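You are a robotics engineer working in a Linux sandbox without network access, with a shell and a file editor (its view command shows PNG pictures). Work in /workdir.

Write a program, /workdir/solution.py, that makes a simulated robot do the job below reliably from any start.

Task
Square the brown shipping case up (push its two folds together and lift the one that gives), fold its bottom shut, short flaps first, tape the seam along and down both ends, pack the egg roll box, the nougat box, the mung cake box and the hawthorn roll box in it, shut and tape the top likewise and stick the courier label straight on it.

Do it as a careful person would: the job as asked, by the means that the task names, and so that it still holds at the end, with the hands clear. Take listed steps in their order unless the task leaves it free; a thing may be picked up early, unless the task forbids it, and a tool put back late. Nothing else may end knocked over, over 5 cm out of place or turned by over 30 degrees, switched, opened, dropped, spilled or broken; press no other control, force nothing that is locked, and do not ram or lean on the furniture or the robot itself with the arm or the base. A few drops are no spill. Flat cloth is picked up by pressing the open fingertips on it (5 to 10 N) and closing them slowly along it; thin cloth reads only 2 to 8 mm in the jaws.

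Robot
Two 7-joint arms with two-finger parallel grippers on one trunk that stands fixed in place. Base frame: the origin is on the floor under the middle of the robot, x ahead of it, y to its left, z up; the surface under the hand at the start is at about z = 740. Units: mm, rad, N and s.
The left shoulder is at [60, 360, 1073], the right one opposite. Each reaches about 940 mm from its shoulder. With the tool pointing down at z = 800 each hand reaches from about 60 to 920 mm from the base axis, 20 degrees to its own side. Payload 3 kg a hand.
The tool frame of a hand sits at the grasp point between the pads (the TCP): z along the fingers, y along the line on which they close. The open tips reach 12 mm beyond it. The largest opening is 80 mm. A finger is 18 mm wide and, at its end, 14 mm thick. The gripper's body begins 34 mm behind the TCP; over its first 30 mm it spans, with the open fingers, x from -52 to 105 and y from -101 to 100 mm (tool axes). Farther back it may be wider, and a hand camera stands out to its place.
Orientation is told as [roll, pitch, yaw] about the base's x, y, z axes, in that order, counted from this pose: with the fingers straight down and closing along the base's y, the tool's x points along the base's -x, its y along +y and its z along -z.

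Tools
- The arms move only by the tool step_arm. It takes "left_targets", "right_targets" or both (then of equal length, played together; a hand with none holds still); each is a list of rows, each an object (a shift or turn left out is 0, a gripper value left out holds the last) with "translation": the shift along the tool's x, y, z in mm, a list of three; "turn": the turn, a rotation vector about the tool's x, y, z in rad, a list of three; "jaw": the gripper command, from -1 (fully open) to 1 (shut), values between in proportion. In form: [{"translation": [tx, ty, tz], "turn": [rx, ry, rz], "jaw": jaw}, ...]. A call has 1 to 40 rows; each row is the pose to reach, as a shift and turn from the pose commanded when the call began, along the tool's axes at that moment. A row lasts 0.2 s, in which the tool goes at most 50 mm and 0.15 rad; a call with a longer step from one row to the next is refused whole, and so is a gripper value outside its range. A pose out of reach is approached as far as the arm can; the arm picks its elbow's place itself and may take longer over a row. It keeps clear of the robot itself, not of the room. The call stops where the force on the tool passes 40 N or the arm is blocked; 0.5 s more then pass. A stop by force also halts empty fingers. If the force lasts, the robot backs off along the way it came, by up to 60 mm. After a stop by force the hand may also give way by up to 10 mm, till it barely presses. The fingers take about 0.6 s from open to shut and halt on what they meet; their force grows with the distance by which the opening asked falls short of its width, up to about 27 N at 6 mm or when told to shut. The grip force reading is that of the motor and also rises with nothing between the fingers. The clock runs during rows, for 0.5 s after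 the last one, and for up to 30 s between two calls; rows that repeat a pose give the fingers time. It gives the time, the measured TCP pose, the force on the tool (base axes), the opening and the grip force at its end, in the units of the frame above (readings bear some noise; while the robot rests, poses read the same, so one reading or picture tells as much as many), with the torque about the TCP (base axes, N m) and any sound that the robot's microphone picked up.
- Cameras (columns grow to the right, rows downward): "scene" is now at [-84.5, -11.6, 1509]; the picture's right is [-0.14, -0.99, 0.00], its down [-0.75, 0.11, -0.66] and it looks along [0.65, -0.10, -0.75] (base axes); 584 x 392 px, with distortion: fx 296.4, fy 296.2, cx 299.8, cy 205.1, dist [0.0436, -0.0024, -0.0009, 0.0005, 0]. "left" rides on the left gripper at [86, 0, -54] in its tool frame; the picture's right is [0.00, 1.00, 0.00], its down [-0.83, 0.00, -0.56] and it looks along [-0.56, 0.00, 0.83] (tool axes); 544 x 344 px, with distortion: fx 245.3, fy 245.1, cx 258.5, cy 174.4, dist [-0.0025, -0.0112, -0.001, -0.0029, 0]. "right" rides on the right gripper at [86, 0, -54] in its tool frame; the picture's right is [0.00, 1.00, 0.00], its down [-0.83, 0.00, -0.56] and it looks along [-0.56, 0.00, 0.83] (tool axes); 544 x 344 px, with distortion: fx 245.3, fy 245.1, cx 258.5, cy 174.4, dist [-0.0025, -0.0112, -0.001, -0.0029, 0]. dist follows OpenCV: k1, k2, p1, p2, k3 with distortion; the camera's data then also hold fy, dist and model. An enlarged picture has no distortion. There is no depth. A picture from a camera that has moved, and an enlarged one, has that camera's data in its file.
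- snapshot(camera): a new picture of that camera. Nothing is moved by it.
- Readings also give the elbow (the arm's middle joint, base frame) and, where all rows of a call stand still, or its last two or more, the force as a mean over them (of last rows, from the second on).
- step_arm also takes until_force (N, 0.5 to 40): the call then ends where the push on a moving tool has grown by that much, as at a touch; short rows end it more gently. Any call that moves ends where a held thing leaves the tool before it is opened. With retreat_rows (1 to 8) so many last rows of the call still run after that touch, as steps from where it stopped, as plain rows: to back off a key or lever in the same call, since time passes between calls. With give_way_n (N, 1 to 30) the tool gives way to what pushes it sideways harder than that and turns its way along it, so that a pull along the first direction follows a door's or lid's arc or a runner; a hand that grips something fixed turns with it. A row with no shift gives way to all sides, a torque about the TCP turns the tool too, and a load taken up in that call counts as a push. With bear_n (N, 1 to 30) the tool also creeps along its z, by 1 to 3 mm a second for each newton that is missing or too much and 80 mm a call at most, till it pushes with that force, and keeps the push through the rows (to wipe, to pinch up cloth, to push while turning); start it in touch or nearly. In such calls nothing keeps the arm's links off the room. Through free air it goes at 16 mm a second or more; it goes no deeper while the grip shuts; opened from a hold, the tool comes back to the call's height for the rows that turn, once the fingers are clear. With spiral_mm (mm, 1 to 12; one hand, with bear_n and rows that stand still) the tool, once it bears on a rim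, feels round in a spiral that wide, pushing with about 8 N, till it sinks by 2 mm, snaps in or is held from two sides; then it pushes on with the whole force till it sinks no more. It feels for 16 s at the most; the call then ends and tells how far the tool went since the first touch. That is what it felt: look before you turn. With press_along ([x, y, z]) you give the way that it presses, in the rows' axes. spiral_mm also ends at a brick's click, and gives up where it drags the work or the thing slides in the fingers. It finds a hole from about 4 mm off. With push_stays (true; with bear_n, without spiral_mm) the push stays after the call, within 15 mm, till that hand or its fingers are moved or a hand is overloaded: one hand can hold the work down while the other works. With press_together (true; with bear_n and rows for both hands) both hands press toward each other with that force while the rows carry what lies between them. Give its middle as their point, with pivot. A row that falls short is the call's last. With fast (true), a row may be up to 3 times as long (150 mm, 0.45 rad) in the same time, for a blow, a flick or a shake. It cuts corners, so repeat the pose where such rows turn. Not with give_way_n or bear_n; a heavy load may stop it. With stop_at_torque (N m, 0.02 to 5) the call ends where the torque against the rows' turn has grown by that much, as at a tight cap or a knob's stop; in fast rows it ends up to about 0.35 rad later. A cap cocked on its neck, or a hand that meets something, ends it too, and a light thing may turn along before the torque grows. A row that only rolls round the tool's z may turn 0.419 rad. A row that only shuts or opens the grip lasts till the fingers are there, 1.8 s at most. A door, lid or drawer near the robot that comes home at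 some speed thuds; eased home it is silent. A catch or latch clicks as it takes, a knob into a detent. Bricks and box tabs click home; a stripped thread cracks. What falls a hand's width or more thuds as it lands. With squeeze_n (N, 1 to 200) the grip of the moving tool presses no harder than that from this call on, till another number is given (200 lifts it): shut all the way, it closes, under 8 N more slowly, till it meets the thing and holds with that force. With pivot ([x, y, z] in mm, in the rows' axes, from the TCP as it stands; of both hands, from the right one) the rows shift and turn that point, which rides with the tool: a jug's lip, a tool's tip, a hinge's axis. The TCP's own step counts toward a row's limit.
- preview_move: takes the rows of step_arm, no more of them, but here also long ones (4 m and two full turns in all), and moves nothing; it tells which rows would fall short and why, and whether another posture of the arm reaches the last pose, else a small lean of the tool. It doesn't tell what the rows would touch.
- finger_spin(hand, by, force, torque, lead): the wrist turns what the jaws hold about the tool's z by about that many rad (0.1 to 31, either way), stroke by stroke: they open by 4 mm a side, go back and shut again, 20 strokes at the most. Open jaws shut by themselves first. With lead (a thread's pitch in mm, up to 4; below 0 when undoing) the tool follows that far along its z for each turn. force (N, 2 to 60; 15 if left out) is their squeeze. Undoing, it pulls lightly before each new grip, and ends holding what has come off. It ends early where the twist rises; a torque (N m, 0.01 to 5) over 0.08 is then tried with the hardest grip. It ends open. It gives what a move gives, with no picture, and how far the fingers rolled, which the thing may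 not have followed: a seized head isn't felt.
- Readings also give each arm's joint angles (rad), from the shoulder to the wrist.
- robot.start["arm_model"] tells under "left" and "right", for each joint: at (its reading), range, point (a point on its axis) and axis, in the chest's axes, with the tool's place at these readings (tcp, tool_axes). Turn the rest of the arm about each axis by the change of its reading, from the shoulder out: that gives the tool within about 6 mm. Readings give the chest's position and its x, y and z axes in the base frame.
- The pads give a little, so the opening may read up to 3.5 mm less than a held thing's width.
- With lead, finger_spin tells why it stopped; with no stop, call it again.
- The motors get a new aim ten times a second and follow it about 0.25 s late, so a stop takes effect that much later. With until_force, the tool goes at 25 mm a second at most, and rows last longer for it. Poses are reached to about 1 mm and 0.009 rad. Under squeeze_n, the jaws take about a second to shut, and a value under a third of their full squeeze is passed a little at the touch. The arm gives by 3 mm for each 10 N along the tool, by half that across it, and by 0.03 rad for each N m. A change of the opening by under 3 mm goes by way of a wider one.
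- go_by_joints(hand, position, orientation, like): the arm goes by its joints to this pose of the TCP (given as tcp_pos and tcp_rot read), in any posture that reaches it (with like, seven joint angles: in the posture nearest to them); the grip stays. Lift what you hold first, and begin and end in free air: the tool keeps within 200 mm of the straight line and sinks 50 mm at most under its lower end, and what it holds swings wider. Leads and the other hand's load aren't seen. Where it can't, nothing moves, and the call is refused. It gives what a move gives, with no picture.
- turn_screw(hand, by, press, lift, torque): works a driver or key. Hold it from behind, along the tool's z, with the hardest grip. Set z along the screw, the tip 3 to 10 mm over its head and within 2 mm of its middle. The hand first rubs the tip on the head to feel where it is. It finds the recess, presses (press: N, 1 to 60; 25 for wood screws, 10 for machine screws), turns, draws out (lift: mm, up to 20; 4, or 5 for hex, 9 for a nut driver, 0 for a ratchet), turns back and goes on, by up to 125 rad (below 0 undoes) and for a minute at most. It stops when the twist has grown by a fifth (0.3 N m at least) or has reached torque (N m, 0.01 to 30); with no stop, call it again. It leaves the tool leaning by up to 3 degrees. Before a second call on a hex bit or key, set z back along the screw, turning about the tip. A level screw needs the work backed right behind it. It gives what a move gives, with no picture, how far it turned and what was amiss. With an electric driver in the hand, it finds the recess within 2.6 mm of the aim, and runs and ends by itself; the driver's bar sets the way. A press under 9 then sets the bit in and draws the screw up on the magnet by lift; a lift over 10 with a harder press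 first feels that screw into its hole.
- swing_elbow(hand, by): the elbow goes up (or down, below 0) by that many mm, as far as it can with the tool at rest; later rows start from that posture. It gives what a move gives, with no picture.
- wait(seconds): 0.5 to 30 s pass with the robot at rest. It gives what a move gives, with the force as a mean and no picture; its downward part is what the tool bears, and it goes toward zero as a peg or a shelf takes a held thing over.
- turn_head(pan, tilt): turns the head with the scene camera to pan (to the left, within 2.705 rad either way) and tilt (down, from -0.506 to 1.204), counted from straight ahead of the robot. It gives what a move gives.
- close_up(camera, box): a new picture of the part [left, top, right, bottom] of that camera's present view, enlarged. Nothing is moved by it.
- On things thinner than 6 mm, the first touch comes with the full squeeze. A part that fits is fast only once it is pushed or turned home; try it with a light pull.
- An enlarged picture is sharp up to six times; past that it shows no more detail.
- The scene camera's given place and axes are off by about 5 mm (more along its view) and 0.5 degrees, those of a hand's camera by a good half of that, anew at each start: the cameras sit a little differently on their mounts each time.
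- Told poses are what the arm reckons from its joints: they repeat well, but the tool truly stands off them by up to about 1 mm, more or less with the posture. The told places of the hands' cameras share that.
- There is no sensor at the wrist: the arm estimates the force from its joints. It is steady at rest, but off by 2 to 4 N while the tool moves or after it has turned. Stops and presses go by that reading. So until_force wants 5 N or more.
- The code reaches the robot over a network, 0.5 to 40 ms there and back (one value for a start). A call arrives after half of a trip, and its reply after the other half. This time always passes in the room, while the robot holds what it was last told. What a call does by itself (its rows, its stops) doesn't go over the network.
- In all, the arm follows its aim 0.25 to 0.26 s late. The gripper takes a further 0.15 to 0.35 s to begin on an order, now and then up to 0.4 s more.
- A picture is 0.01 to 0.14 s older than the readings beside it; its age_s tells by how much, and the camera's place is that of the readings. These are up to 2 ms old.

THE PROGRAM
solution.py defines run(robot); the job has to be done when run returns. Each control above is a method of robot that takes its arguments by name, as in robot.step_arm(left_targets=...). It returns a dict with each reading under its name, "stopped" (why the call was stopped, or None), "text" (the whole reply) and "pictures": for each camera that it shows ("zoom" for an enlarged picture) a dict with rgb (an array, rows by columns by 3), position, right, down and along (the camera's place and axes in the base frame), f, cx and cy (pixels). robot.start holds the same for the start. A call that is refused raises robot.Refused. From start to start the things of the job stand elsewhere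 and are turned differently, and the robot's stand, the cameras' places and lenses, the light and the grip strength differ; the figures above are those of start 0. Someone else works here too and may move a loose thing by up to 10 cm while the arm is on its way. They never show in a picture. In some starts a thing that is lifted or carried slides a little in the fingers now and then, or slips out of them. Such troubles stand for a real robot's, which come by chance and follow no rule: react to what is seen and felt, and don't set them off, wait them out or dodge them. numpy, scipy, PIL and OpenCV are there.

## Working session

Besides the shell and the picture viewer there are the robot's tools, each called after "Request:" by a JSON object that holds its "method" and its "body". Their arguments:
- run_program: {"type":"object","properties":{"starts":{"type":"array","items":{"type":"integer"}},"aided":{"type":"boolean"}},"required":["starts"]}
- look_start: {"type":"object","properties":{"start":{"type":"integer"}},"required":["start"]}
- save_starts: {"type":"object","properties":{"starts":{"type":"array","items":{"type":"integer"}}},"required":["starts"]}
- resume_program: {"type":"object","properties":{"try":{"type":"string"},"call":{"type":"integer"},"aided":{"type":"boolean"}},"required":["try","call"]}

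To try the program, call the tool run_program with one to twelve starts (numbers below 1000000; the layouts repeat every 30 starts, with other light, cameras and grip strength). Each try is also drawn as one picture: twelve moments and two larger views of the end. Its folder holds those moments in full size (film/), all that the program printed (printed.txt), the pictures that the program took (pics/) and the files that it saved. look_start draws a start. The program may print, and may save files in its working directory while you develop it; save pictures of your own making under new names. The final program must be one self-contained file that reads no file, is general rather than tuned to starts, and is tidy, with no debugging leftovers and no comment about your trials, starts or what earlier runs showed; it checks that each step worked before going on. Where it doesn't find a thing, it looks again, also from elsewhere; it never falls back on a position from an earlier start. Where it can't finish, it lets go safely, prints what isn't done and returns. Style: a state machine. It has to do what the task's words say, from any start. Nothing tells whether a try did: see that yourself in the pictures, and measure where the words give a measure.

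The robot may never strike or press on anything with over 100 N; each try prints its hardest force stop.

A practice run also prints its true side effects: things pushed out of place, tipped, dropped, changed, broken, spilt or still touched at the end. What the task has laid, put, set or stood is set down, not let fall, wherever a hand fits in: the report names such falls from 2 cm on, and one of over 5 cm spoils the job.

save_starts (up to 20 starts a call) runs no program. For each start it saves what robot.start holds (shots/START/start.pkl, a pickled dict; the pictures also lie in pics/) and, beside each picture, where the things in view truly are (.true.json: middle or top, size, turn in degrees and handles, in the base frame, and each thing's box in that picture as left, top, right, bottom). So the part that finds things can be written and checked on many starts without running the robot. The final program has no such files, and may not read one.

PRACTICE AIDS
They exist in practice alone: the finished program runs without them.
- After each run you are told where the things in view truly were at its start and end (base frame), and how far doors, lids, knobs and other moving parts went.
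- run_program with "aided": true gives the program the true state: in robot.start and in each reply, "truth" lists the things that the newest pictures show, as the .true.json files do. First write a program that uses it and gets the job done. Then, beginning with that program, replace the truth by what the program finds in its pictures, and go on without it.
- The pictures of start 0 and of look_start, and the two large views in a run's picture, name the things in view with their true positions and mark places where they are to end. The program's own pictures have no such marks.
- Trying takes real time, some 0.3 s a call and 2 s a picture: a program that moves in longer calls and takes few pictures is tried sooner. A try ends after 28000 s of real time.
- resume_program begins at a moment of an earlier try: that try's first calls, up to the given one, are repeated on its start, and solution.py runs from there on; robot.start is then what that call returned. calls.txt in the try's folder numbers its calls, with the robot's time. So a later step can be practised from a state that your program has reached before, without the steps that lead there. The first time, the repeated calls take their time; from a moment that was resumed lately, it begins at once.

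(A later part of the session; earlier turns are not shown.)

Request:
{"method": "run_program", "body": {"starts": [18,9,48,39,30,33,35,37,40,41], "aided": true}}

```text
start 18: the program ran to its end; ended at 1186 s after 643 calls; force stops 0; side effects: order label is still touched; picture: runs/077_start18/film.png
truly, at the start (base frame, mm): brown shipping case middle [609.0, -204.0, 742.0], turned -84.0 degrees; egg roll box middle [659.0, 253.0, 767.0], turned -35.0 degrees; brown shipping case inside top [565.0, -208.0, 818.0], turned -84.0 degrees; nougat box middle [608.0, 187.0, 763.0], turned -40.0 degrees; mung cake box middle [752.0, 180.0, 765.0], turned -41.0 degrees; hawthorn roll box middle [701.0, 114.0, 766.0], turned -36.0 degrees; courier label middle [824.0, -168.0, 815.0], turned -60.0 degrees; green order tray middle [680.0, 183.0, 746.0], turned -128.0 degrees; brown shipping case back bottom flap middle [536.0, -362.0, 751.0], turned to 0.0 degrees (shut 90.0, open 0.0); brown shipping case front bottom flap middle [521.0, -212.0, 742.0], turned to 0.0 degrees (shut 90.0, open 0.0); brown shipping case left bottom flap middle [521.0, -177.0, 748.0], turned to 0.0 degrees (shut 90.0, open 0.0); brown shipping case back wall middle [624.0, -353.0, 751.0], turned to 178.0 degrees (shut 90.0, open 0.0); brown shipping case left wall middle [606.0, -169.0, 748.0], turned to 2.0 degrees (shut 90.0, open 0.0); brown shipping case back top flap middle [712.0, -344.0, 751.0], turned to 0.0 degrees (shut 90.0, open 0.0); brown shipping case front top flap middle [698.0, -195.0, 742.0], turned to 0.0 degrees (shut 90.0, open 0.0); brown shipping case left top flap middle [690.0, -160.0, 748.0], turned to 0.0 degrees (shut 90.0, open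 0.0)
truly, at the end (base frame, mm): brown shipping case middle [560.0, -146.0, 792.0], turned -90.0 degrees; courier label middle [446.0, -445.0, 1038.0], turned -91.0 degrees; brown shipping case right top flap middle [482.0, -223.0, 839.0], turned to 89.8 degrees (shut 90.0, open 0.0); brown shipping case right wall middle [483.0, -261.0, 792.0], turned to 87.5 degrees (shut 90.0, open 0.0); red tape gun middle [621.0, -605.0, 769.0], turned -22.0 degrees; brown shipping case back top flap middle [445.0, -153.0, 843.0], turned to 90.0 degrees (shut 90.0, open 0.0); brown shipping case front top flap middle [522.0, -146.0, 843.0], turned to 90.1 degrees (shut 90.0, open 0.0); brown shipping case back wall middle [406.0, -153.0, 792.0], turned to 92.5 degrees (shut 90.0, open 0.0); green order tray middle [680.0, 183.0, 746.0], turned -128.0 degrees; brown shipping case back bottom flap middle [445.0, -153.0, 742.0], turned to 90.0 degrees (shut 90.0, open 0.0)
truly, parts that move: brown shipping case back bottom flap turns from 90 (shut) to 0 (open) degrees: 0 at the start, -63.4 to 90.4 on the way, 90 at the end; brown shipping case front bottom flap turns from 90 (shut) to 0 (open) degrees: 0 at the start, -63 to 90.3 on the way, 90 at the end; brown shipping case left bottom flap turns from 90 (shut) to 0 (open) degrees: 0 at the start, 0 to 118.1 on the way, 89.7 at the end; brown shipping case back wall turns from 90 (shut) to 0 (open) degrees: 178 at the start, 45.5 to 178 on the way, 92.5 at the end; brown shipping case left wall turns from 90 (shut) to 0 (open) degrees: 2 at the start, 2 to 134.5 on the way, 87.5 at the end; brown shipping case back top flap turns from 90 (shut) to 0 (open) degrees: 0 at the start, -87.5 to 90.3 on the way, 90 at the end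; brown shipping case front top flap turns from 90 (shut) to 0 (open) degrees: 0 at the start, -87.2 to 90.4 on the way, 90.1 at the end; brown shipping case left top flap turns from 90 (shut) to 0 (open) degrees: 0 at the start, -62.7 to 102.6 on the way, 89.8 at the end
Setback while packing the boxes: a move was cut short (stopped in row 9 (left hand): the held thing left the tool; the commanded pose is now the measured one).
Setback while sticking the label on: the label is not on the case.
Setback while sticking the label on: the label is not to be seen.
Setback while sticking the label on: the label is not to be seen.
Setback while sticking the label on: the label is not to be seen.
Setback while sticking the label on: the label is not to be seen.
Setback while sticking the label on: the label is not to be seen.
Not done: sticking the label on.

start 9: the program ran to its end; ended at 997 s after 477 calls; force stops 0; side effects: none; picture: runs/077_start9/film.png
truly, at the start (base frame, mm): brown shipping case middle [579.0, -88.0, 742.0], turned -106.0 degrees; egg roll box middle [605.0, 164.0, 767.0], turned 88.0 degrees; brown shipping case inside top [536.0, -76.0, 818.0], turned -106.0 degrees; nougat box middle [688.0, 157.0, 763.0], turned 83.0 degrees; mung cake box middle [615.0, 282.0, 765.0], turned 82.0 degrees; hawthorn roll box middle [698.0, 275.0, 766.0], turned 87.0 degrees; courier label middle [824.0, -34.0, 815.0], turned -109.0 degrees; brown shipping case back top flap middle [623.0, -257.0, 751.0], turned to 0.0 degrees (shut 90.0, open 0.0); brown shipping case back wall middle [537.0, -232.0, 751.0], turned to 178.0 degrees (shut 90.0, open 0.0); brown shipping case back bottom flap middle [452.0, -208.0, 751.0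], turned to 0.0 degrees (shut 90.0, open 0.0); brown shipping case front top flap middle [664.0, -113.0, 742.0], turned to 0.0 degrees (shut 90.0, open 0.0); green order tray middle [651.0, 220.0, 746.0], turned -5.0 degrees; red tape gun middle [605.0, -522.0, 769.0], turned -1.0 degrees; brown shipping case left top flap middle [670.0, -78.0, 748.0], turned to 0.0 degrees (shut 90.0, open 0.0); brown shipping case left wall middle [589.0, -55.0, 748.0], turned to 2.0 degrees (shut 90.0, open 0.0); brown shipping case front bottom flap middle [494.0, -64.0, 742.0], turned to 0.0 degrees (shut 90.0, open 0.0)
truly, at the end (base frame, mm): brown shipping case middle [507.0, -145.0, 792.0], turned -90.0 degrees; courier label middle [468.0, -152.0, 845.0], turned 0.0 degrees; brown shipping case right top flap middle [428.0, -222.0, 839.0], turned to 89.7 degrees (shut 90.0, open 0.0); brown shipping case right wall middle [430.0, -260.0, 792.0], turned to 87.5 degrees (shut 90.0, open 0.0); red tape gun middle [603.0, -522.0, 769.0], turned -1.0 degrees; brown shipping case back top flap middle [391.0, -151.0, 843.0], turned to 89.9 degrees (shut 90.0, open 0.0); brown shipping case front top flap middle [468.0, -145.0, 843.0], turned to 90.0 degrees (shut 90.0, open 0.0); green order tray middle [651.0, 220.0, 746.0], turned -5.0 degrees; brown shipping case back wall middle [353.0, -151.0, 792.0], turned to 92.5 degrees (shut 90.0, open 0.0); brown shipping case back bottom flap middle [391.0, -151.0, 742.0], turned to 90.0 degrees (shut 90.0, open 0.0)
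truly, parts that move: brown shipping case back top flap turns from 90 (shut) to 0 (open) degrees: 0 at the start, -88.3 to 90.2 on the way, 89.9 at the end; brown shipping case back wall turns from 90 (shut) to 0 (open) degrees: 178 at the start, 45.5 to 178 on the way, 92.5 at the end; brown shipping case back bottom flap turns from 90 (shut) to 0 (open) degrees: 0 at the start, -63.8 to 90.4 on the way, 90 at the end; brown shipping case front top flap turns from 90 (shut) to 0 (open) degrees: 0 at the start, -87.8 to 90.4 on the way, 90 at the end; brown shipping case left top flap turns from 90 (shut) to 0 (open) degrees: 0 at the start, -61.5 to 102.6 on the way, 89.7 at the end; brown shipping case left wall turns from 90 (shut) to 0 (open) degrees: 2 at the start, 2 to 134.5 on the way, 87.5 at the end; brown shipping case front bottom flap turns from 90 (shut) to 0 (open) degrees: 0 at the start, -63.3 to 90.3 on the way, 90 at the end; brown shipping case right bottom flap turns from 90 (shut) to 0 (open) degrees: -0 at the start, -0 to 117.7 on the way, 89.7 at the end

start 48: the program ran to its end; ended at 998 s after 487 calls; force stops 0; side effects: none; picture: runs/077_start48/film.png
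truly, at the start (base frame, mm): brown shipping case middle [609.0, -204.0, 742.0], turned -84.0 degrees; egg roll box middle [659.0, 253.0, 767.0], turned -35.0 degrees; brown shipping case inside top [565.0, -208.0, 818.0], turned -84.0 degrees; nougat box middle [608.0, 187.0, 763.0], turned -40.0 degrees; mung cake box middle [752.0, 180.0, 765.0], turned -41.0 degrees; hawthorn roll box middle [701.0, 114.0, 766.0], turned -36.0 degrees; courier label middle [824.0, -168.0, 815.0], turned -60.0 degrees; green order tray middle [680.0, 183.0, 746.0], turned -128.0 degrees; brown shipping case back bottom flap middle [536.0, -362.0, 751.0], turned to 0.0 degrees (shut 90.0, open 0.0); brown shipping case front bottom flap middle [521.0, -212.0, 742.0], turned to 0.0 degrees (shut 90.0, open 0.0); brown shipping case left bottom flap middle [521.0, -177.0, 748.0], turned to 0.0 degrees (shut 90.0, open 0.0); brown shipping case back wall middle [624.0, -353.0, 751.0], turned to 178.0 degrees (shut 90.0, open 0.0); brown shipping case left wall middle [606.0, -169.0, 748.0], turned to 2.0 degrees (shut 90.0, open 0.0); brown shipping case left top flap middle [690.0, -160.0, 748.0], turned to 0.0 degrees (shut 90.0, open 0.0); brown shipping case back top flap middle [712.0, -344.0, 751.0], turned to 0.0 degrees (shut 90.0, open 0.0); label feeder middle [857.0, -149.0, 777.0], turned -60.0 degrees
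truly, at the end (base frame, mm): brown shipping case middle [561.0, -147.0, 792.0], turned -90.0 degrees; courier label middle [522.0, -146.0, 845.0], turned 0.0 degrees; brown shipping case right top flap middle [483.0, -224.0, 839.0], turned to 89.7 degrees (shut 90.0, open 0.0); brown shipping case right wall middle [484.0, -262.0, 792.0], turned to 87.6 degrees (shut 90.0, open 0.0); red tape gun middle [624.0, -600.0, 769.0], turned -22.0 degrees; brown shipping case back top flap middle [445.0, -153.0, 843.0], turned to 89.8 degrees (shut 90.0, open 0.0); brown shipping case front top flap middle [523.0, -147.0, 843.0], turned to 89.9 degrees (shut 90.0, open 0.0); brown shipping case back wall middle [407.0, -153.0, 792.0], turned to 92.4 degrees (shut 90.0, open 0.0); green order tray middle [680.0, 183.0, 746.0], turned -128.0 degrees; brown shipping case back bottom flap middle [445.0, -153.0, 742.0], turned to 90.0 degrees (shut 90.0, open 0.0)
truly, parts that move: brown shipping case back bottom flap turns from 90 (shut) to 0 (open) degrees: 0 at the start, -63.2 to 90.4 on the way, 90 at the end; brown shipping case front bottom flap turns from 90 (shut) to 0 (open) degrees: 0 at the start, -63 to 90.3 on the way, 90 at the end; brown shipping case left bottom flap turns from 90 (shut) to 0 (open) degrees: 0 at the start, 0 to 115.9 on the way, 89.7 at the end; brown shipping case back wall turns from 90 (shut) to 0 (open) degrees: 178 at the start, 45.8 to 178 on the way, 92.4 at the end; brown shipping case left wall turns from 90 (shut) to 0 (open) degrees: 2 at the start, 2 to 134.2 on the way, 87.6 at the end; brown shipping case left top flap turns from 90 (shut) to 0 (open) degrees: 0 at the start, -64.2 to 102.6 on the way, 89.7 at the end; brown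 shipping case back top flap turns from 90 (shut) to 0 (open) degrees: 0 at the start, -87.3 to 90.1 on the way, 89.8 at the end; brown shipping case right bottom flap turns from 90 (shut) to 0 (open) degrees: -0 at the start, -0 to 117.8 on the way, 89.7 at the end

start 39: the program ran to its end; ended at 1065 s after 527 calls; force stops 0; side effects: none; picture: runs/077_start39/film.png
truly, at the start (base frame, mm): brown shipping case middle [579.0, -88.0, 742.0], turned -106.0 degrees; egg roll box middle [605.0, 164.0, 767.0], turned 88.0 degrees; brown shipping case inside top [536.0, -76.0, 818.0], turned -106.0 degrees; nougat box middle [688.0, 157.0, 763.0], turned 83.0 degrees; mung cake box middle [615.0, 282.0, 765.0], turned 82.0 degrees; hawthorn roll box middle [698.0, 275.0, 766.0], turned 87.0 degrees; courier label middle [824.0, -34.0, 815.0], turned -109.0 degrees; brown shipping case back top flap middle [623.0, -257.0, 751.0], turned to 0.0 degrees (shut 90.0, open 0.0); brown shipping case back wall middle [537.0, -232.0, 751.0], turned to 178.0 degrees (shut 90.0, open 0.0); brown shipping case front top flap middle [664.0, -113.0, 742.0], turned to 0.0 degrees (shut 90.0, open 0.0); green order tray middle [651.0, 220.0, 746.0], turned -5.0 degrees; brown shipping case left top flap middle [670.0, -78.0, 748.0], turned to 0.0 degrees (shut 90.0, open 0.0); brown shipping case back bottom flap middle [452.0, -208.0, 751.0], turned to 0.0 degrees (shut 90.0, open 0.0); brown shipping case left wall middle [589.0, -55.0, 748.0], turned to 2.0 degrees (shut 90.0, open 0.0); brown shipping case front bottom flap middle [494.0, -64.0, 742.0], turned to 0.0 degrees (shut 90.0, open 0.0); brown shipping case left bottom flap middle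 [507.0, -31.0, 748.0], turned to 0.0 degrees (shut 90.0, open 0.0)
truly, at the end (base frame, mm): brown shipping case middle [512.0, -147.0, 792.0], turned -90.0 degrees; courier label middle [474.0, -146.0, 845.0], turned 0.0 degrees; brown shipping case right top flap middle [434.0, -224.0, 839.0], turned to 89.7 degrees (shut 90.0, open 0.0); brown shipping case right wall middle [435.0, -262.0, 792.0], turned to 87.5 degrees (shut 90.0, open 0.0); red tape gun middle [602.0, -520.0, 769.0], turned -1.0 degrees; brown shipping case back top flap middle [397.0, -153.0, 843.0], turned to 89.8 degrees (shut 90.0, open 0.0); brown shipping case front top flap middle [474.0, -147.0, 843.0], turned to 90.0 degrees (shut 90.0, open 0.0); green order tray middle [651.0, 220.0, 746.0], turned -5.0 degrees; brown shipping case back wall middle [359.0, -153.0, 792.0], turned to 92.5 degrees (shut 90.0, open 0.0); brown shipping case back bottom flap middle [397.0, -153.0, 742.0], turned to 90.0 degrees (shut 90.0, open 0.0); brown shipping case front bottom flap middle [474.0, -147.0, 742.0], turned to 90.0 degrees (shut 90.0, open 0.0)
truly, parts that move: brown shipping case back top flap turns from 90 (shut) to 0 (open) degrees: 0 at the start, -87.7 to 90.1 on the way, 89.8 at the end; brown shipping case back wall turns from 90 (shut) to 0 (open) degrees: 178 at the start, 45.6 to 178 on the way, 92.5 at the end; brown shipping case front top flap turns from 90 (shut) to 0 (open) degrees: 0 at the start, -87 to 90.4 on the way, 90 at the end; brown shipping case left top flap turns from 90 (shut) to 0 (open) degrees: 0 at the start, -62.6 to 102.6 on the way, 89.7 at the end; brown shipping case back bottom flap turns from 90 (shut) to 0 (open) degrees: 0 at the start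, -64.1 to 90.4 on the way, 90 at the end; brown shipping case left wall turns from 90 (shut) to 0 (open) degrees: 2 at the start, 2 to 134.4 on the way, 87.5 at the end; brown shipping case front bottom flap turns from 90 (shut) to 0 (open) degrees: 0 at the start, -63.7 to 90.3 on the way, 90 at the end; brown shipping case left bottom flap turns from 90 (shut) to 0 (open) degrees: 0 at the start, 0 to 117.3 on the way, 89.7 at the end
Setback while laying the tape gun aside: a move was cut short (stopped in row 7 (right hand): the held thing left the tool; the commanded pose is now the measured one).
Setback while packing the boxes: a move was cut short (stopped in row 7 (left hand): the held thing left the tool; the commanded pose is now the measured one).

start 30: the program ran to its end; ended at 1022 s after 498 calls; force stops 0; side effects: none; picture: runs/077_start30/film.png
truly, at the start (base frame, mm): brown shipping case middle [445.0, -213.0, 742.0], turned -74.0 degrees; egg roll box middle [613.0, 237.0, 767.0], turned -82.0 degrees; brown shipping case inside top [402.0, -225.0, 818.0], turned -74.0 degrees; nougat box middle [530.0, 229.0, 763.0], turned -87.0 degrees; mung cake box middle [624.0, 119.0, 765.0], turned -88.0 degrees; hawthorn roll box middle [540.0, 112.0, 766.0], turned -83.0 degrees; courier label middle [695.0, -168.0, 815.0], turned -65.0 degrees; green order tray middle [577.0, 174.0, 746.0], turned -175.0 degrees; brown shipping case back wall middle [485.0, -358.0, 751.0], turned to 178.0 degrees (shut 90.0, open 0.0); brown shipping case left wall middle [435.0, -180.0, 748.0], turned to 2.0 degrees (shut 90.0, open 0.0); brown shipping case back top flap middle [571.0, -334.0, 751.0], turned to 0.0 degrees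 (shut 90.0, open 0.0); brown shipping case front top flap middle [530.0, -190.0, 742.0], turned to 0.0 degrees (shut 90.0, open 0.0); brown shipping case left top flap middle [517.0, -157.0, 748.0], turned to 0.0 degrees (shut 90.0, open 0.0); brown shipping case back bottom flap middle [400.0, -382.0, 751.0], turned to 0.0 degrees (shut 90.0, open 0.0); brown shipping case front bottom flap middle [359.0, -237.0, 742.0], turned to 0.0 degrees (shut 90.0, open 0.0); brown shipping case left bottom flap middle [354.0, -202.0, 748.0], turned to 0.0 degrees (shut 90.0, open 0.0)
truly, at the end (base frame, mm): brown shipping case middle [454.0, -147.0, 792.0], turned -90.0 degrees; courier label middle [416.0, -146.0, 845.0], turned 0.0 degrees; red tape gun middle [476.0, -619.0, 769.0], turned -20.0 degrees; brown shipping case right top flap middle [376.0, -223.0, 839.0], turned to 89.7 degrees (shut 90.0, open 0.0); brown shipping case right wall middle [377.0, -262.0, 792.0], turned to 87.5 degrees (shut 90.0, open 0.0); green order tray middle [577.0, 174.0, 746.0], turned -175.0 degrees; brown shipping case front top flap middle [416.0, -147.0, 843.0], turned to 90.0 degrees (shut 90.0, open 0.0); brown shipping case back top flap middle [339.0, -153.0, 843.0], turned to 89.9 degrees (shut 90.0, open 0.0); shipping case leaflet middle [805.0, -502.0, 873.0], turned -89.0 degrees; brown shipping case back wall middle [301.0, -153.0, 792.0], turned to 92.5 degrees (shut 90.0, open 0.0)
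truly, parts that move: brown shipping case back wall turns from 90 (shut) to 0 (open) degrees: 178 at the start, 45.4 to 178 on the way, 92.5 at the end; brown shipping case left wall turns from 90 (shut) to 0 (open) degrees: 2 at the start, 2 to 134.6 on the way, 87.5 at the end; brown shipping case back top flap turns from 90 (shut) to 0 (open) degrees: 0 at the start, -87.5 to 90.3 on the way, 89.9 at the end; brown shipping case front top flap turns from 90 (shut) to 0 (open) degrees: 0 at the start, -87.6 to 90.4 on the way, 90 at the end; brown shipping case left top flap turns from 90 (shut) to 0 (open) degrees: 0 at the start, -62 to 102.6 on the way, 89.7 at the end; brown shipping case back bottom flap turns from 90 (shut) to 0 (open) degrees: 0 at the start, -63.1 to 90.4 on the way, 90 at the end; brown shipping case front bottom flap turns from 90 (shut) to 0 (open) degrees: 0 at the start, -62.9 to 90.3 on the way, 90 at the end; brown shipping case left bottom flap turns from 90 (shut) to 0 (open) degrees: 0 at the start, 0 to 118.6 on the way, 89.7 at the end

start 33: the program ran to its end; ended at 1031 s after 499 calls; force stops 0; side effects: none; picture: runs/077_start33/film.png
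truly, at the start (base frame, mm): brown shipping case middle [496.0, -64.0, 742.0], turned -123.0 degrees; egg roll box middle [496.0, 334.0, 767.0], turned -109.0 degrees; brown shipping case inside top [459.0, -40.0, 818.0], turned -123.0 degrees; nougat box middle [418.0, 365.0, 763.0], turned -114.0 degrees; mung cake box middle [452.0, 224.0, 765.0], turned -115.0 degrees; hawthorn roll box middle [374.0, 256.0, 766.0], turned -110.0 degrees; courier label middle [698.0, -9.0, 815.0], turned -80.0 degrees; green order tray middle [435.0, 295.0, 746.0], turned 158.0 degrees; brown shipping case left wall middle [515.0, -35.0, 748.0], turned to 2.0 degrees (shut 90.0, open 0.0); brown shipping case left bottom flap middle [444.0, 12.0, 748.0], turned to 0.0 degrees (shut 90.0, open 0.0); brown shipping case front bottom flap middle [422.0, -16.0, 742.0], turned to 0.0 degrees (shut 90.0, open 0.0); brown shipping case left top flap middle [586.0, -82.0, 748.0], turned to 0.0 degrees (shut 90.0, open 0.0); brown shipping case front top flap middle [570.0, -113.0, 742.0], turned to 0.0 degrees (shut 90.0, open 0.0); brown shipping case back wall middle [414.0, -190.0, 751.0], turned to 178.0 degrees (shut 90.0, open 0.0); brown shipping case back bottom flap middle [340.0, -141.0, 751.0], turned to 0.0 degrees (shut 90.0, open 0.0); brown shipping case back top flap middle [488.0, -238.0, 751.0], turned to 0.0 degrees (shut 90.0, open 0.0)
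truly, at the end (base frame, mm): brown shipping case middle [455.0, -148.0, 792.0], turned -91.0 degrees; courier label middle [415.0, -147.0, 845.0], turned 0.0 degrees; red tape gun middle [462.0, -413.0, 769.0], turned -11.0 degrees; green order tray middle [435.0, 295.0, 746.0], turned 158.0 degrees; brown shipping case right top flap middle [376.0, -224.0, 839.0], turned to 89.7 degrees (shut 90.0, open 0.0); brown shipping case right wall middle [377.0, -262.0, 792.0], turned to 87.5 degrees (shut 90.0, open 0.0); brown shipping case front top flap middle [416.0, -148.0, 843.0], turned to 89.9 degrees (shut 90.0, open 0.0); brown shipping case back top flap middle [339.0, -153.0, 843.0], turned to 89.8 degrees (shut 90.0, open 0.0); shipping case leaflet middle [789.0, -375.0, 873.0], turned -99.0 degrees; brown shipping case back wall middle [301.0, -153.0, 792.0], turned to 92.5 degrees (shut 90.0, open 0.0)
truly, parts that move: brown shipping case left wall turns from 90 (shut) to 0 (open) degrees: 2 at the start, 2 to 134.7 on the way, 87.5 at the end; brown shipping case left bottom flap turns from 90 (shut) to 0 (open) degrees: 0 at the start, 0 to 116.6 on the way, 89.7 at the end; brown shipping case front bottom flap turns from 90 (shut) to 0 (open) degrees: 0 at the start, -63.2 to 90.2 on the way, 90 at the end; brown shipping case left top flap turns from 90 (shut) to 0 (open) degrees: 0 at the start, -59.1 to 102.6 on the way, 89.7 at the end; brown shipping case front top flap turns from 90 (shut) to 0 (open) degrees: 0 at the start, -87.7 to 90.4 on the way, 89.9 at the end; brown shipping case back wall turns from 90 (shut) to 0 (open) degrees: 178 at the start, 45.3 to 178 on the way, 92.5 at the end; brown shipping case back bottom flap turns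 from 90 (shut) to 0 (open) degrees: 0 at the start, -63.2 to 90.4 on the way, 90 at the end; brown shipping case back top flap turns from 90 (shut) to 0 (open) degrees: 0 at the start, -87.4 to 90.1 on the way, 89.8 at the end
Setback while packing the boxes: a move was cut short (stopped in row 9 (left hand): the held thing left the tool; the commanded pose is now the measured one).

start 35: the program ran to its end; ended at 994 s after 479 calls; force stops 0; side effects: none; picture: runs/077_start35/film.png
truly, at the start (base frame, mm): brown shipping case middle [491.0, -197.0, 742.0], turned -79.0 degrees; egg roll box middle [652.0, 170.0, 767.0], turned -129.0 degrees; brown shipping case inside top [447.0, -206.0, 818.0], turned -79.0 degrees; nougat box middle [590.0, 226.0, 763.0], turned -134.0 degrees; mung cake box middle [574.0, 82.0, 765.0], turned -135.0 degrees; hawthorn roll box middle [511.0, 138.0, 766.0], turned -130.0 degrees; courier label middle [691.0, -154.0, 815.0], turned -82.0 degrees; green order tray middle [582.0, 154.0, 746.0], turned 138.0 degrees; brown shipping case left wall middle [484.0, -162.0, 748.0], turned to 2.0 degrees (shut 90.0, open 0.0); brown shipping case back wall middle [520.0, -344.0, 751.0], turned to 178.0 degrees (shut 90.0, open 0.0); brown shipping case left top flap middle [567.0, -146.0, 748.0], turned to 0.0 degrees (shut 90.0, open 0.0); brown shipping case front top flap middle [578.0, -179.0, 742.0], turned to 0.0 degrees (shut 90.0, open 0.0); brown shipping case left bottom flap middle [401.0, -179.0, 748.0], turned to 0.0 degrees (shut 90.0, open 0.0); brown shipping case front bottom flap middle [404.0, -214.0, 742.0], turned to 0.0 degrees (shut 90.0, open 0.0); brown shipping case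 back top flap middle [607.0, -326.0, 751.0], turned to 0.0 degrees (shut 90.0, open 0.0); brown shipping case back bottom flap middle [433.0, -361.0, 751.0], turned to 0.0 degrees (shut 90.0, open 0.0)
truly, at the end (base frame, mm): brown shipping case middle [459.0, -148.0, 792.0], turned -91.0 degrees; courier label middle [419.0, -147.0, 845.0], turned -1.0 degrees; red tape gun middle [556.0, -584.0, 769.0], turned 25.0 degrees; brown shipping case right top flap middle [380.0, -224.0, 839.0], turned to 89.7 degrees (shut 90.0, open 0.0); brown shipping case right wall middle [381.0, -263.0, 792.0], turned to 87.5 degrees (shut 90.0, open 0.0); green order tray middle [582.0, 154.0, 746.0], turned 138.0 degrees; brown shipping case front top flap middle [421.0, -148.0, 843.0], turned to 89.9 degrees (shut 90.0, open 0.0); brown shipping case back top flap middle [343.0, -154.0, 843.0], turned to 89.8 degrees (shut 90.0, open 0.0); brown shipping case back wall middle [305.0, -153.0, 792.0], turned to 92.5 degrees (shut 90.0, open 0.0)
truly, parts that move: brown shipping case left wall turns from 90 (shut) to 0 (open) degrees: 2 at the start, 2 to 134.3 on the way, 87.5 at the end; brown shipping case back wall turns from 90 (shut) to 0 (open) degrees: 178 at the start, 45.7 to 178 on the way, 92.5 at the end; brown shipping case left top flap turns from 90 (shut) to 0 (open) degrees: 0 at the start, -61.2 to 102.7 on the way, 89.7 at the end; brown shipping case front top flap turns from 90 (shut) to 0 (open) degrees: 0 at the start, -87.7 to 90.4 on the way, 89.9 at the end; brown shipping case left bottom flap turns from 90 (shut) to 0 (open) degrees: 0 at the start, 0 to 118.9 on the way, 89.7 at the end; brown shipping case front bottom flap turns from 90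 (shut) to 0 (open) degrees: 0 at the start, -63.5 to 90.3 on the way, 90 at the end; brown shipping case back top flap turns from 90 (shut) to 0 (open) degrees: 0 at the start, -87.9 to 90.2 on the way, 89.8 at the end; brown shipping case back bottom flap turns from 90 (shut) to 0 (open) degrees: 0 at the start, -63.6 to 90.4 on the way, 90 at the end

start 37: the program ran to its end; ended at 1016 s after 480 calls; force stops 0; side effects: none; picture: runs/077_start37/film.png
truly, at the start (base frame, mm): brown shipping case middle [496.0, -237.0, 742.0], turned -54.0 degrees; egg roll box middle [513.0, 72.0, 767.0], turned 149.0 degrees; brown shipping case inside top [460.0, -263.0, 818.0], turned -54.0 degrees; nougat box middle [560.0, 141.0, 763.0], turned 144.0 degrees; mung cake box middle [415.0, 138.0, 765.0], turned 143.0 degrees; hawthorn roll box middle [462.0, 207.0, 766.0], turned 148.0 degrees; courier label middle [689.0, -215.0, 815.0], turned -82.0 degrees; green order tray middle [488.0, 140.0, 746.0], turned 56.0 degrees; brown shipping case back wall middle [584.0, -359.0, 751.0], turned to 178.0 degrees (shut 90.0, open 0.0); brown shipping case back bottom flap middle [511.0, -411.0, 751.0], turned to 0.0 degrees (shut 90.0, open 0.0); brown shipping case back top flap middle [656.0, -307.0, 751.0], turned to 0.0 degrees (shut 90.0, open 0.0); brown shipping case left top flap middle [545.0, -159.0, 748.0], turned to 0.0 degrees (shut 90.0, open 0.0); brown shipping case front bottom flap middle [424.0, -289.0, 742.0], turned to 0.0 degrees (shut 90.0, open 0.0); brown shipping case left wall middle [476.0, -209.0, 748.0], turned to 2.0 degrees (shut 90.0, open 0.0); brown shipping case left bottom flap middle [407.0, -258.0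, 748.0], turned to 0.0 degrees (shut 90.0, open 0.0); brown shipping case front top flap middle [568.0, -185.0, 742.0], turned to 0.0 degrees (shut 90.0, open 0.0)
truly, at the end (base frame, mm): brown shipping case middle [455.0, -147.0, 792.0], turned -90.0 degrees; courier label middle [417.0, -145.0, 845.0], turned 0.0 degrees; red tape gun middle [506.0, -591.0, 769.0], turned 6.0 degrees; brown shipping case right top flap middle [377.0, -223.0, 839.0], turned to 89.8 degrees (shut 90.0, open 0.0); brown shipping case right wall middle [378.0, -262.0, 792.0], turned to 87.5 degrees (shut 90.0, open 0.0); green order tray middle [488.0, 140.0, 746.0], turned 56.0 degrees; brown shipping case front top flap middle [417.0, -147.0, 843.0], turned to 90.1 degrees (shut 90.0, open 0.0); brown shipping case back top flap middle [340.0, -153.0, 843.0], turned to 90.0 degrees (shut 90.0, open 0.0); brown shipping case back wall middle [302.0, -153.0, 792.0], turned to 92.5 degrees (shut 90.0, open 0.0)
truly, parts that move: brown shipping case back wall turns from 90 (shut) to 0 (open) degrees: 178 at the start, 45.6 to 178 on the way, 92.5 at the end; brown shipping case back bottom flap turns from 90 (shut) to 0 (open) degrees: 0 at the start, -62.6 to 90.4 on the way, 90 at the end; brown shipping case back top flap turns from 90 (shut) to 0 (open) degrees: 0 at the start, -87.5 to 90.3 on the way, 90 at the end; brown shipping case left top flap turns from 90 (shut) to 0 (open) degrees: 0 at the start, -63.2 to 102.7 on the way, 89.8 at the end; brown shipping case front bottom flap turns from 90 (shut) to 0 (open) degrees: 0 at the start, -63 to 90.3 on the way, 90 at the end; brown shipping case left wall turns from 90 (shut) to 0 (open) degrees: 2 at the start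, 2 to 134.4 on the way, 87.5 at the end; brown shipping case left bottom flap turns from 90 (shut) to 0 (open) degrees: 0 at the start, 0 to 117.4 on the way, 89.7 at the end; brown shipping case front top flap turns from 90 (shut) to 0 (open) degrees: 0 at the start, -87.6 to 90.4 on the way, 90.1 at the end

start 40: the program ran to its end; ended at 1118 s after 542 calls; force stops 0; side effects: none; picture: runs/077_start40/film.png
truly, at the start (base frame, mm): egg roll box middle [633.0, 158.0, 767.0], turned -145.0 degrees; brown shipping case inside top [442.0, -162.0, 818.0], turned -80.0 degrees; nougat box middle [589.0, 229.0, 763.0], turned -150.0 degrees; mung cake box middle [533.0, 95.0, 765.0], turned -151.0 degrees; hawthorn roll box middle [489.0, 166.0, 766.0], turned -146.0 degrees; courier label middle [678.0, -115.0, 815.0], turned -95.0 degrees; brown shipping case back top flap middle [599.0, -287.0, 751.0], turned to 0.0 degrees (shut 90.0, open 0.0); brown shipping case back wall middle [512.0, -302.0, 751.0], turned to 178.0 degrees (shut 90.0, open 0.0); brown shipping case back bottom flap middle [424.0, -317.0, 751.0], turned to 0.0 degrees (shut 90.0, open 0.0); brown shipping case front top flap middle [574.0, -139.0, 742.0], turned to 0.0 degrees (shut 90.0, open 0.0); brown shipping case left top flap middle [564.0, -105.0, 748.0], turned to 0.0 degrees (shut 90.0, open 0.0); label feeder middle [716.0, -118.0, 777.0], turned -95.0 degrees; brown shipping case left wall middle [481.0, -119.0, 748.0], turned to 2.0 degrees (shut 90.0, open 0.0); shipping case leaflet middle [804.0, -435.0, 873.0], turned -86.0 degrees; green order tray middle [561.0, 162.0, 746.0], turned 122.0 degrees; brown shipping case front bottom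 flap middle [399.0, -169.0, 742.0], turned to 0.0 degrees (shut 90.0, open 0.0)
truly, at the end (base frame, mm): brown shipping case middle [456.0, -147.0, 792.0], turned -90.0 degrees; courier label middle [416.0, -146.0, 845.0], turned 0.0 degrees; red tape gun middle [426.0, -519.0, 769.0], turned 6.0 degrees; brown shipping case right top flap middle [377.0, -223.0, 839.0], turned to 89.7 degrees (shut 90.0, open 0.0); brown shipping case right wall middle [379.0, -262.0, 792.0], turned to 87.6 degrees (shut 90.0, open 0.0); green order tray middle [561.0, 162.0, 746.0], turned 122.0 degrees; brown shipping case front top flap middle [417.0, -147.0, 843.0], turned to 89.9 degrees (shut 90.0, open 0.0); brown shipping case back top flap middle [340.0, -153.0, 843.0], turned to 89.8 degrees (shut 90.0, open 0.0); shipping case leaflet middle [804.0, -435.0, 873.0], turned -86.0 degrees; brown shipping case back wall middle [302.0, -153.0, 792.0], turned to 92.4 degrees (shut 90.0, open 0.0)
truly, parts that move: brown shipping case back top flap turns from 90 (shut) to 0 (open) degrees: 0 at the start, -87.5 to 90.3 on the way, 89.8 at the end; brown shipping case back wall turns from 90 (shut) to 0 (open) degrees: 178 at the start, 45.8 to 178 on the way, 92.4 at the end; brown shipping case back bottom flap turns from 90 (shut) to 0 (open) degrees: 0 at the start, -62.7 to 90.4 on the way, 90 at the end; brown shipping case front top flap turns from 90 (shut) to 0 (open) degrees: 0 at the start, -86.9 to 90.4 on the way, 89.9 at the end; brown shipping case left top flap turns from 90 (shut) to 0 (open) degrees: 0 at the start, -61.5 to 102.6 on the way, 89.7 at the end; brown shipping case left wall turns from 90 (shut) to 0 (open) degrees: 2 at the start, 2 to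 134.2 on the way, 87.6 at the end; brown shipping case front bottom flap turns from 90 (shut) to 0 (open) degrees: 0 at the start, -63.1 to 90.3 on the way, 90 at the end; brown shipping case left bottom flap turns from 90 (shut) to 0 (open) degrees: 0 at the start, 0 to 117.1 on the way, 89.7 at the end
Setback while taping the bottom: a move was cut short (stopped in row 1 (right hand): the held thing left the tool; the commanded pose is now the measured one).

start 41: the program ran to its end; ended at 993 s after 482 calls; force stops 0; side effects: none; picture: runs/077_start41/film.png
truly, at the start (base frame, mm): brown shipping case middle [435.0, -166.0, 742.0], turned -77.0 degrees; egg roll box middle [665.0, 208.0, 767.0], turned -137.0 degrees; brown shipping case inside top [391.0, -176.0, 818.0], turned -77.0 degrees; nougat box middle [612.0, 273.0, 763.0], turned -142.0 degrees; mung cake box middle [575.0, 133.0, 765.0], turned -143.0 degrees; hawthorn roll box middle [521.0, 197.0, 766.0], turned -138.0 degrees; courier label middle [719.0, -103.0, 815.0], turned -95.0 degrees; green order tray middle [593.0, 203.0, 746.0], turned 130.0 degrees; brown shipping case back top flap middle [554.0, -293.0, 751.0], turned to 0.0 degrees (shut 90.0, open 0.0); brown shipping case front top flap middle [521.0, -147.0, 742.0], turned to 0.0 degrees (shut 90.0, open 0.0); brown shipping case left top flap middle [510.0, -113.0, 748.0], turned to 0.0 degrees (shut 90.0, open 0.0); brown shipping case back wall middle [467.0, -312.0, 751.0], turned to 178.0 degrees (shut 90.0, open 0.0); brown shipping case left wall middle [427.0, -132.0, 748.0], turned to 2.0 degrees (shut 90.0, open 0.0); brown shipping case back bottom flap middle [380.0, -332.0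, 751.0], turned to 0.0 degrees (shut 90.0, open 0.0); brown shipping case front bottom flap middle [348.0, -185.0, 742.0], turned to 0.0 degrees (shut 90.0, open 0.0); brown shipping case left bottom flap middle [344.0, -150.0, 748.0], turned to 0.0 degrees (shut 90.0, open 0.0)
truly, at the end (base frame, mm): brown shipping case middle [455.0, -147.0, 792.0], turned -90.0 degrees; courier label middle [416.0, -153.0, 845.0], turned 0.0 degrees; red tape gun middle [500.0, -557.0, 769.0], turned -13.0 degrees; brown shipping case right top flap middle [377.0, -223.0, 839.0], turned to 89.7 degrees (shut 90.0, open 0.0); brown shipping case right wall middle [378.0, -262.0, 792.0], turned to 87.5 degrees (shut 90.0, open 0.0); green order tray middle [593.0, 203.0, 746.0], turned 130.0 degrees; brown shipping case front top flap middle [417.0, -147.0, 843.0], turned to 89.9 degrees (shut 90.0, open 0.0); brown shipping case back top flap middle [340.0, -153.0, 843.0], turned to 89.8 degrees (shut 90.0, open 0.0); brown shipping case back wall middle [301.0, -153.0, 792.0], turned to 92.5 degrees (shut 90.0, open 0.0); shipping case leaflet middle [820.0, -426.0, 873.0], turned -100.0 degrees
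truly, parts that move: brown shipping case back top flap turns from 90 (shut) to 0 (open) degrees: 0 at the start, -87.5 to 90.2 on the way, 89.8 at the end; brown shipping case front top flap turns from 90 (shut) to 0 (open) degrees: 0 at the start, -87.5 to 90.4 on the way, 89.9 at the end; brown shipping case left top flap turns from 90 (shut) to 0 (open) degrees: 0 at the start, -57.9 to 102.6 on the way, 89.7 at the end; brown shipping case back wall turns from 90 (shut) to 0 (open) degrees: 178 at the start, 45.8 to 178 on the way, 92.5 at the end; brown shipping case left wall turns from 90 (shut) to 0 (open) degrees: 2 at the start, 2 to 134.2 on the way, 87.5 at the end; brown shipping case back bottom flap turns from 90 (shut) to 0 (open) degrees: 0 at the start, -63.3 to 90.4 on the way, 90 at the end; brown shipping case front bottom flap turns from 90 (shut) to 0 (open) degrees: 0 at the start, -63.5 to 90.3 on the way, 90 at the end; brown shipping case left bottom flap turns from 90 (shut) to 0 (open) degrees: 0 at the start, 0 to 118.5 on the way, 89.7 at the end
```

```bash
cd /workdir; grep -n "== label" runs/077_start18/log.txt | head -2; awk '/== label/{c++} c==1' runs/077_start18/log.txt | cut -c1-230 | sed 's/q\[[^]]*\]//g' | tail -32; echo; awk '/== label/{c++} c==1' runs/077_start48/log.txt | cut -c1-230 | sed 's/q\[[^]]*\]//g' | grep "pick_label\|lay_label\|SEE\|MOVED" | head -22; ls runs/077_start18/*.pkl | tail -42 | head -16 | xargs -n1 basename | tr '\n' ' '
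```

```text
489:== label from call 448 t 899.2
542:== label from call 493 t 985.7
465 SEE label  [ 825.2 -166.1] 30.0 err[1.2 1.9 0. ] [1.0] tilt0 z[814.0, 816.0]
466 close_in R[ 777.5 -194. 863.5] F[ 1. -2. 1.] g45.6  
467 SEE label  [ 825.2 -165. ] 29.9 err[ 1.2 3. -0.1] [1.0] tilt0 z[814.0, 816.0]
468 pick_label R[ 785.9 -187.2 846.4] F[ 2. -1. -0.] g45.6  
469 pick_label R[ 800.8 -178.9 821.8] F[ 2. -0. -0.] g45.6  
470 pick_label R[ 800.5 -179.4 842.4] F[ 1. -1. -0.] g0.4  
471 pick_label R[ 800.4 -179. 981.4] F[ 1. -1. -0.] g0.4  
472 MOVED courier label [824.0, -168.0, 815.0] -60.0 -> [814.0, -174.0, 952.0] -60.0 tilt 63
472 SEE standing_case  [ 483.2 -148. ] -89.9 flaps=[103.2 90. 83.2 90.4] err[-0.1 2.2 0.1] [0.95] z792.0 btf=90 fBf=90 ftf=90 ltf=90 lw=88 rtf=90 rw=88
473 lay_label R[ 520.9 -143.6 934.1] F[ 3. -1. 1.] g0.4  
474 lay_label R[ 521.4 -175.2 872.4] F[ 3. -1. 0.] g0.4  
475 lay_label R[ 521.4 -175.1 872.3] F[ 3. -1. -0.] g10.3  
476 lay_label R[ 521.7 -213. 873.7] F[ 2. -2. -1.] g10.3  
477 lay_label R[ 521.6 -235.6 931.2] F[ 2. 0. -0.] g10.3  
478 rest R[ 444.1 -444.3 1034.2] F[ 1. -1. -0.] g79.8  
479 rest R[ 430. -480.3 1039.7] F[-0. 0. 0.] g79.8  
480 rest R[ 430. -480.2 1039.9] F[ 1. -0. -0.] g79.8  
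481 MOVED courier label [814.0, -174.0, 952.0] -60.0 -> [443.0, -441.0, 1006.0] -180.0 tilt 90
482 stuck_label R[ 447.8 -189. 1115.4] F[ 0. -1. -1.] g79.8  
483 MOVED courier label [443.0, -441.0, 1006.0] -180.0 -> [439.0, -148.0, 1082.0] -150.0 tilt 90
484 rest R[ 429.3 -480.5 1039.7] F[ 0. -0. -1.] g79.8  
485 rest R[ 429.5 -479.8 1039.5] F[ 0. -1. -1.] g79.8  
486 stuck_label R[ 506.9 -230.3 1116. ] F[ 1. -1. 0.] g79.8  
487 MOVED courier label [439.0, -148.0, 1082.0] -150.0 -> [470.0, -211.0, 1082.0] -100.0 tilt 89
488 rest R[ 430. -480.6 1040.1] F[ 0. 0. -0.] g79.8  
489 rest R[ 430.2 -479.9 1040.2] F[ 0. 0. -1.] g79.8  
489 SEE stuck_label  None true[ 470. -211. -10.] [0.08, 0.07, 0.27] tilt89 z[1030.0, 1135.0]
!! Setback while sticking the label on: the label is not on the case.
490 rest R[ 430.2 -479.9 1040.2] F[-0. 0. -1.] g79.8  
491 rest R[ 430.2 -479.9 1040.2] F[-0. 1. -1.] g79.8  
492 rest L[ 420.2 339.9 1040.1] F[-1. 1. -1.] g80.2  
493 rest L[ 420.2 339.9 1040.1] F[-1. 1. -1.] g80.2  

414 SEE standing_case  [ 468.9 -163.5] -122.1 flaps=[101.9 90. 91.6 83. ] err[-1.4 0.5 -0.1] [0.95] z792.0 btf=90 bw=92 fBf=90 ftf=90 ltf=90 rtf=90 rw=88
424 MOVED case [537.0, -202.0, 792.0] -122.0 -> [561.0, -146.0, 792.0] -90.0 tilt 90
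424 MOVED egg roll box [494.0, -123.0, 766.0] -32.0 -> [483.0, -102.0, 766.0] 0.0 tilt 0
424 MOVED nougat box [447.0, -198.0, 762.0] -31.0 -> [483.0, -190.0, 762.0] 0.0 tilt 0
424 MOVED mung cake box [448.0, -198.0, 794.0] -32.0 -> [484.0, -190.0, 794.0] 0.0 tilt 0
424 MOVED hawthorn roll box [494.0, -121.0, 803.0] -31.0 -> [482.0, -100.0, 803.0] 0.0 tilt 0
424 SEE standing_case  [ 483.5 -147.6] -89.9 flaps=[103.3 90. 82.9 90.2] err[-0.8 1.5 0.1] [0.95] z792.0 bBf=90 btf=90 bw=92 ftf=90 rtf=90 rw=88
425 SEE label  [ 824.5 -167.3] 29.5 err[ 0.5 0.7 -0.5] [1.0] tilt0 z[814.0, 816.0]
426 pick_label R[ 786.4 -189.3 976.3] F[-2. -2. 0.] g79.6  
428 SEE label  [ 824.1 -168.1] 30.0 err[ 0.1 -0.1 -0. ] [0.98] tilt0 z[814.0, 816.0]
430 SEE label  [ 823.7 -168.1] 30.1 err[-0.3 -0.1 0.1] [0.98] tilt0 z[814.0, 816.0]
432 SEE label  [ 823.9 -167.9] 30.2 err[-0.1 0.1 0.2] [0.98] tilt0 z[814.0, 816.0]
433 pick_label R[ 784.6 -190.7 846.6] F[-8. -0. -1.] g45.7  
434 pick_label R[ 799.4 -182.3 822.4] F[-6. -2. -1.] g45.7  
435 pick_label R[ 798.4 -183. 842. ] F[-4. -1. -1.] g0.4  
436 pick_label R[ 798.6 -182.6 981.5] F[-7. -1. -1.] g0.4  
437 MOVED courier label [824.0, -168.0, 815.0] -60.0 -> [817.0, -172.0, 941.0] -60.0 tilt 63
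437 SEE standing_case  [ 483.4 -147.9] -89.9 flaps=[103.4 90. 83.2 90.3] err[-0.9 1.2 0.1] [0.95] z792.0 btf=90 fBf=90 ftf=90 ltf=90 lw=88 rtf=90 rw=88
438 lay_label R[ 521.4 -143.6 933.8] F[-6. 0. -0.] g0.4  
439 lay_label R[ 521.5 -175.3 872.4] F[-6. -2. 2.] g0.4  
440 lay_label R[ 521.6 -175.3 872.4] F[-6. -1. 0.] g10.1  
441 lay_label R[ 521.5 -213. 874.2] F[-7. 0. 0.] g10.1  
d504_label_zoom.pkl d506_label_right.pkl d510_label_right.pkl d517_standing_case_zoom.pkl d518_stuck_label_zoom.pkl d520_stuck_label_right.pkl d524_stuck_label_right.pkl d527_label_zoom.pkl d529_label_right.pkl d533_label_right.pkl d540_standing_case_zoom.pkl d541_stuck_label_zoom.pkl d543_stuck_label_right.pkl d547_stuck_label_right.pkl d550_label_zoom.pkl d552_label_right.pkl 
```

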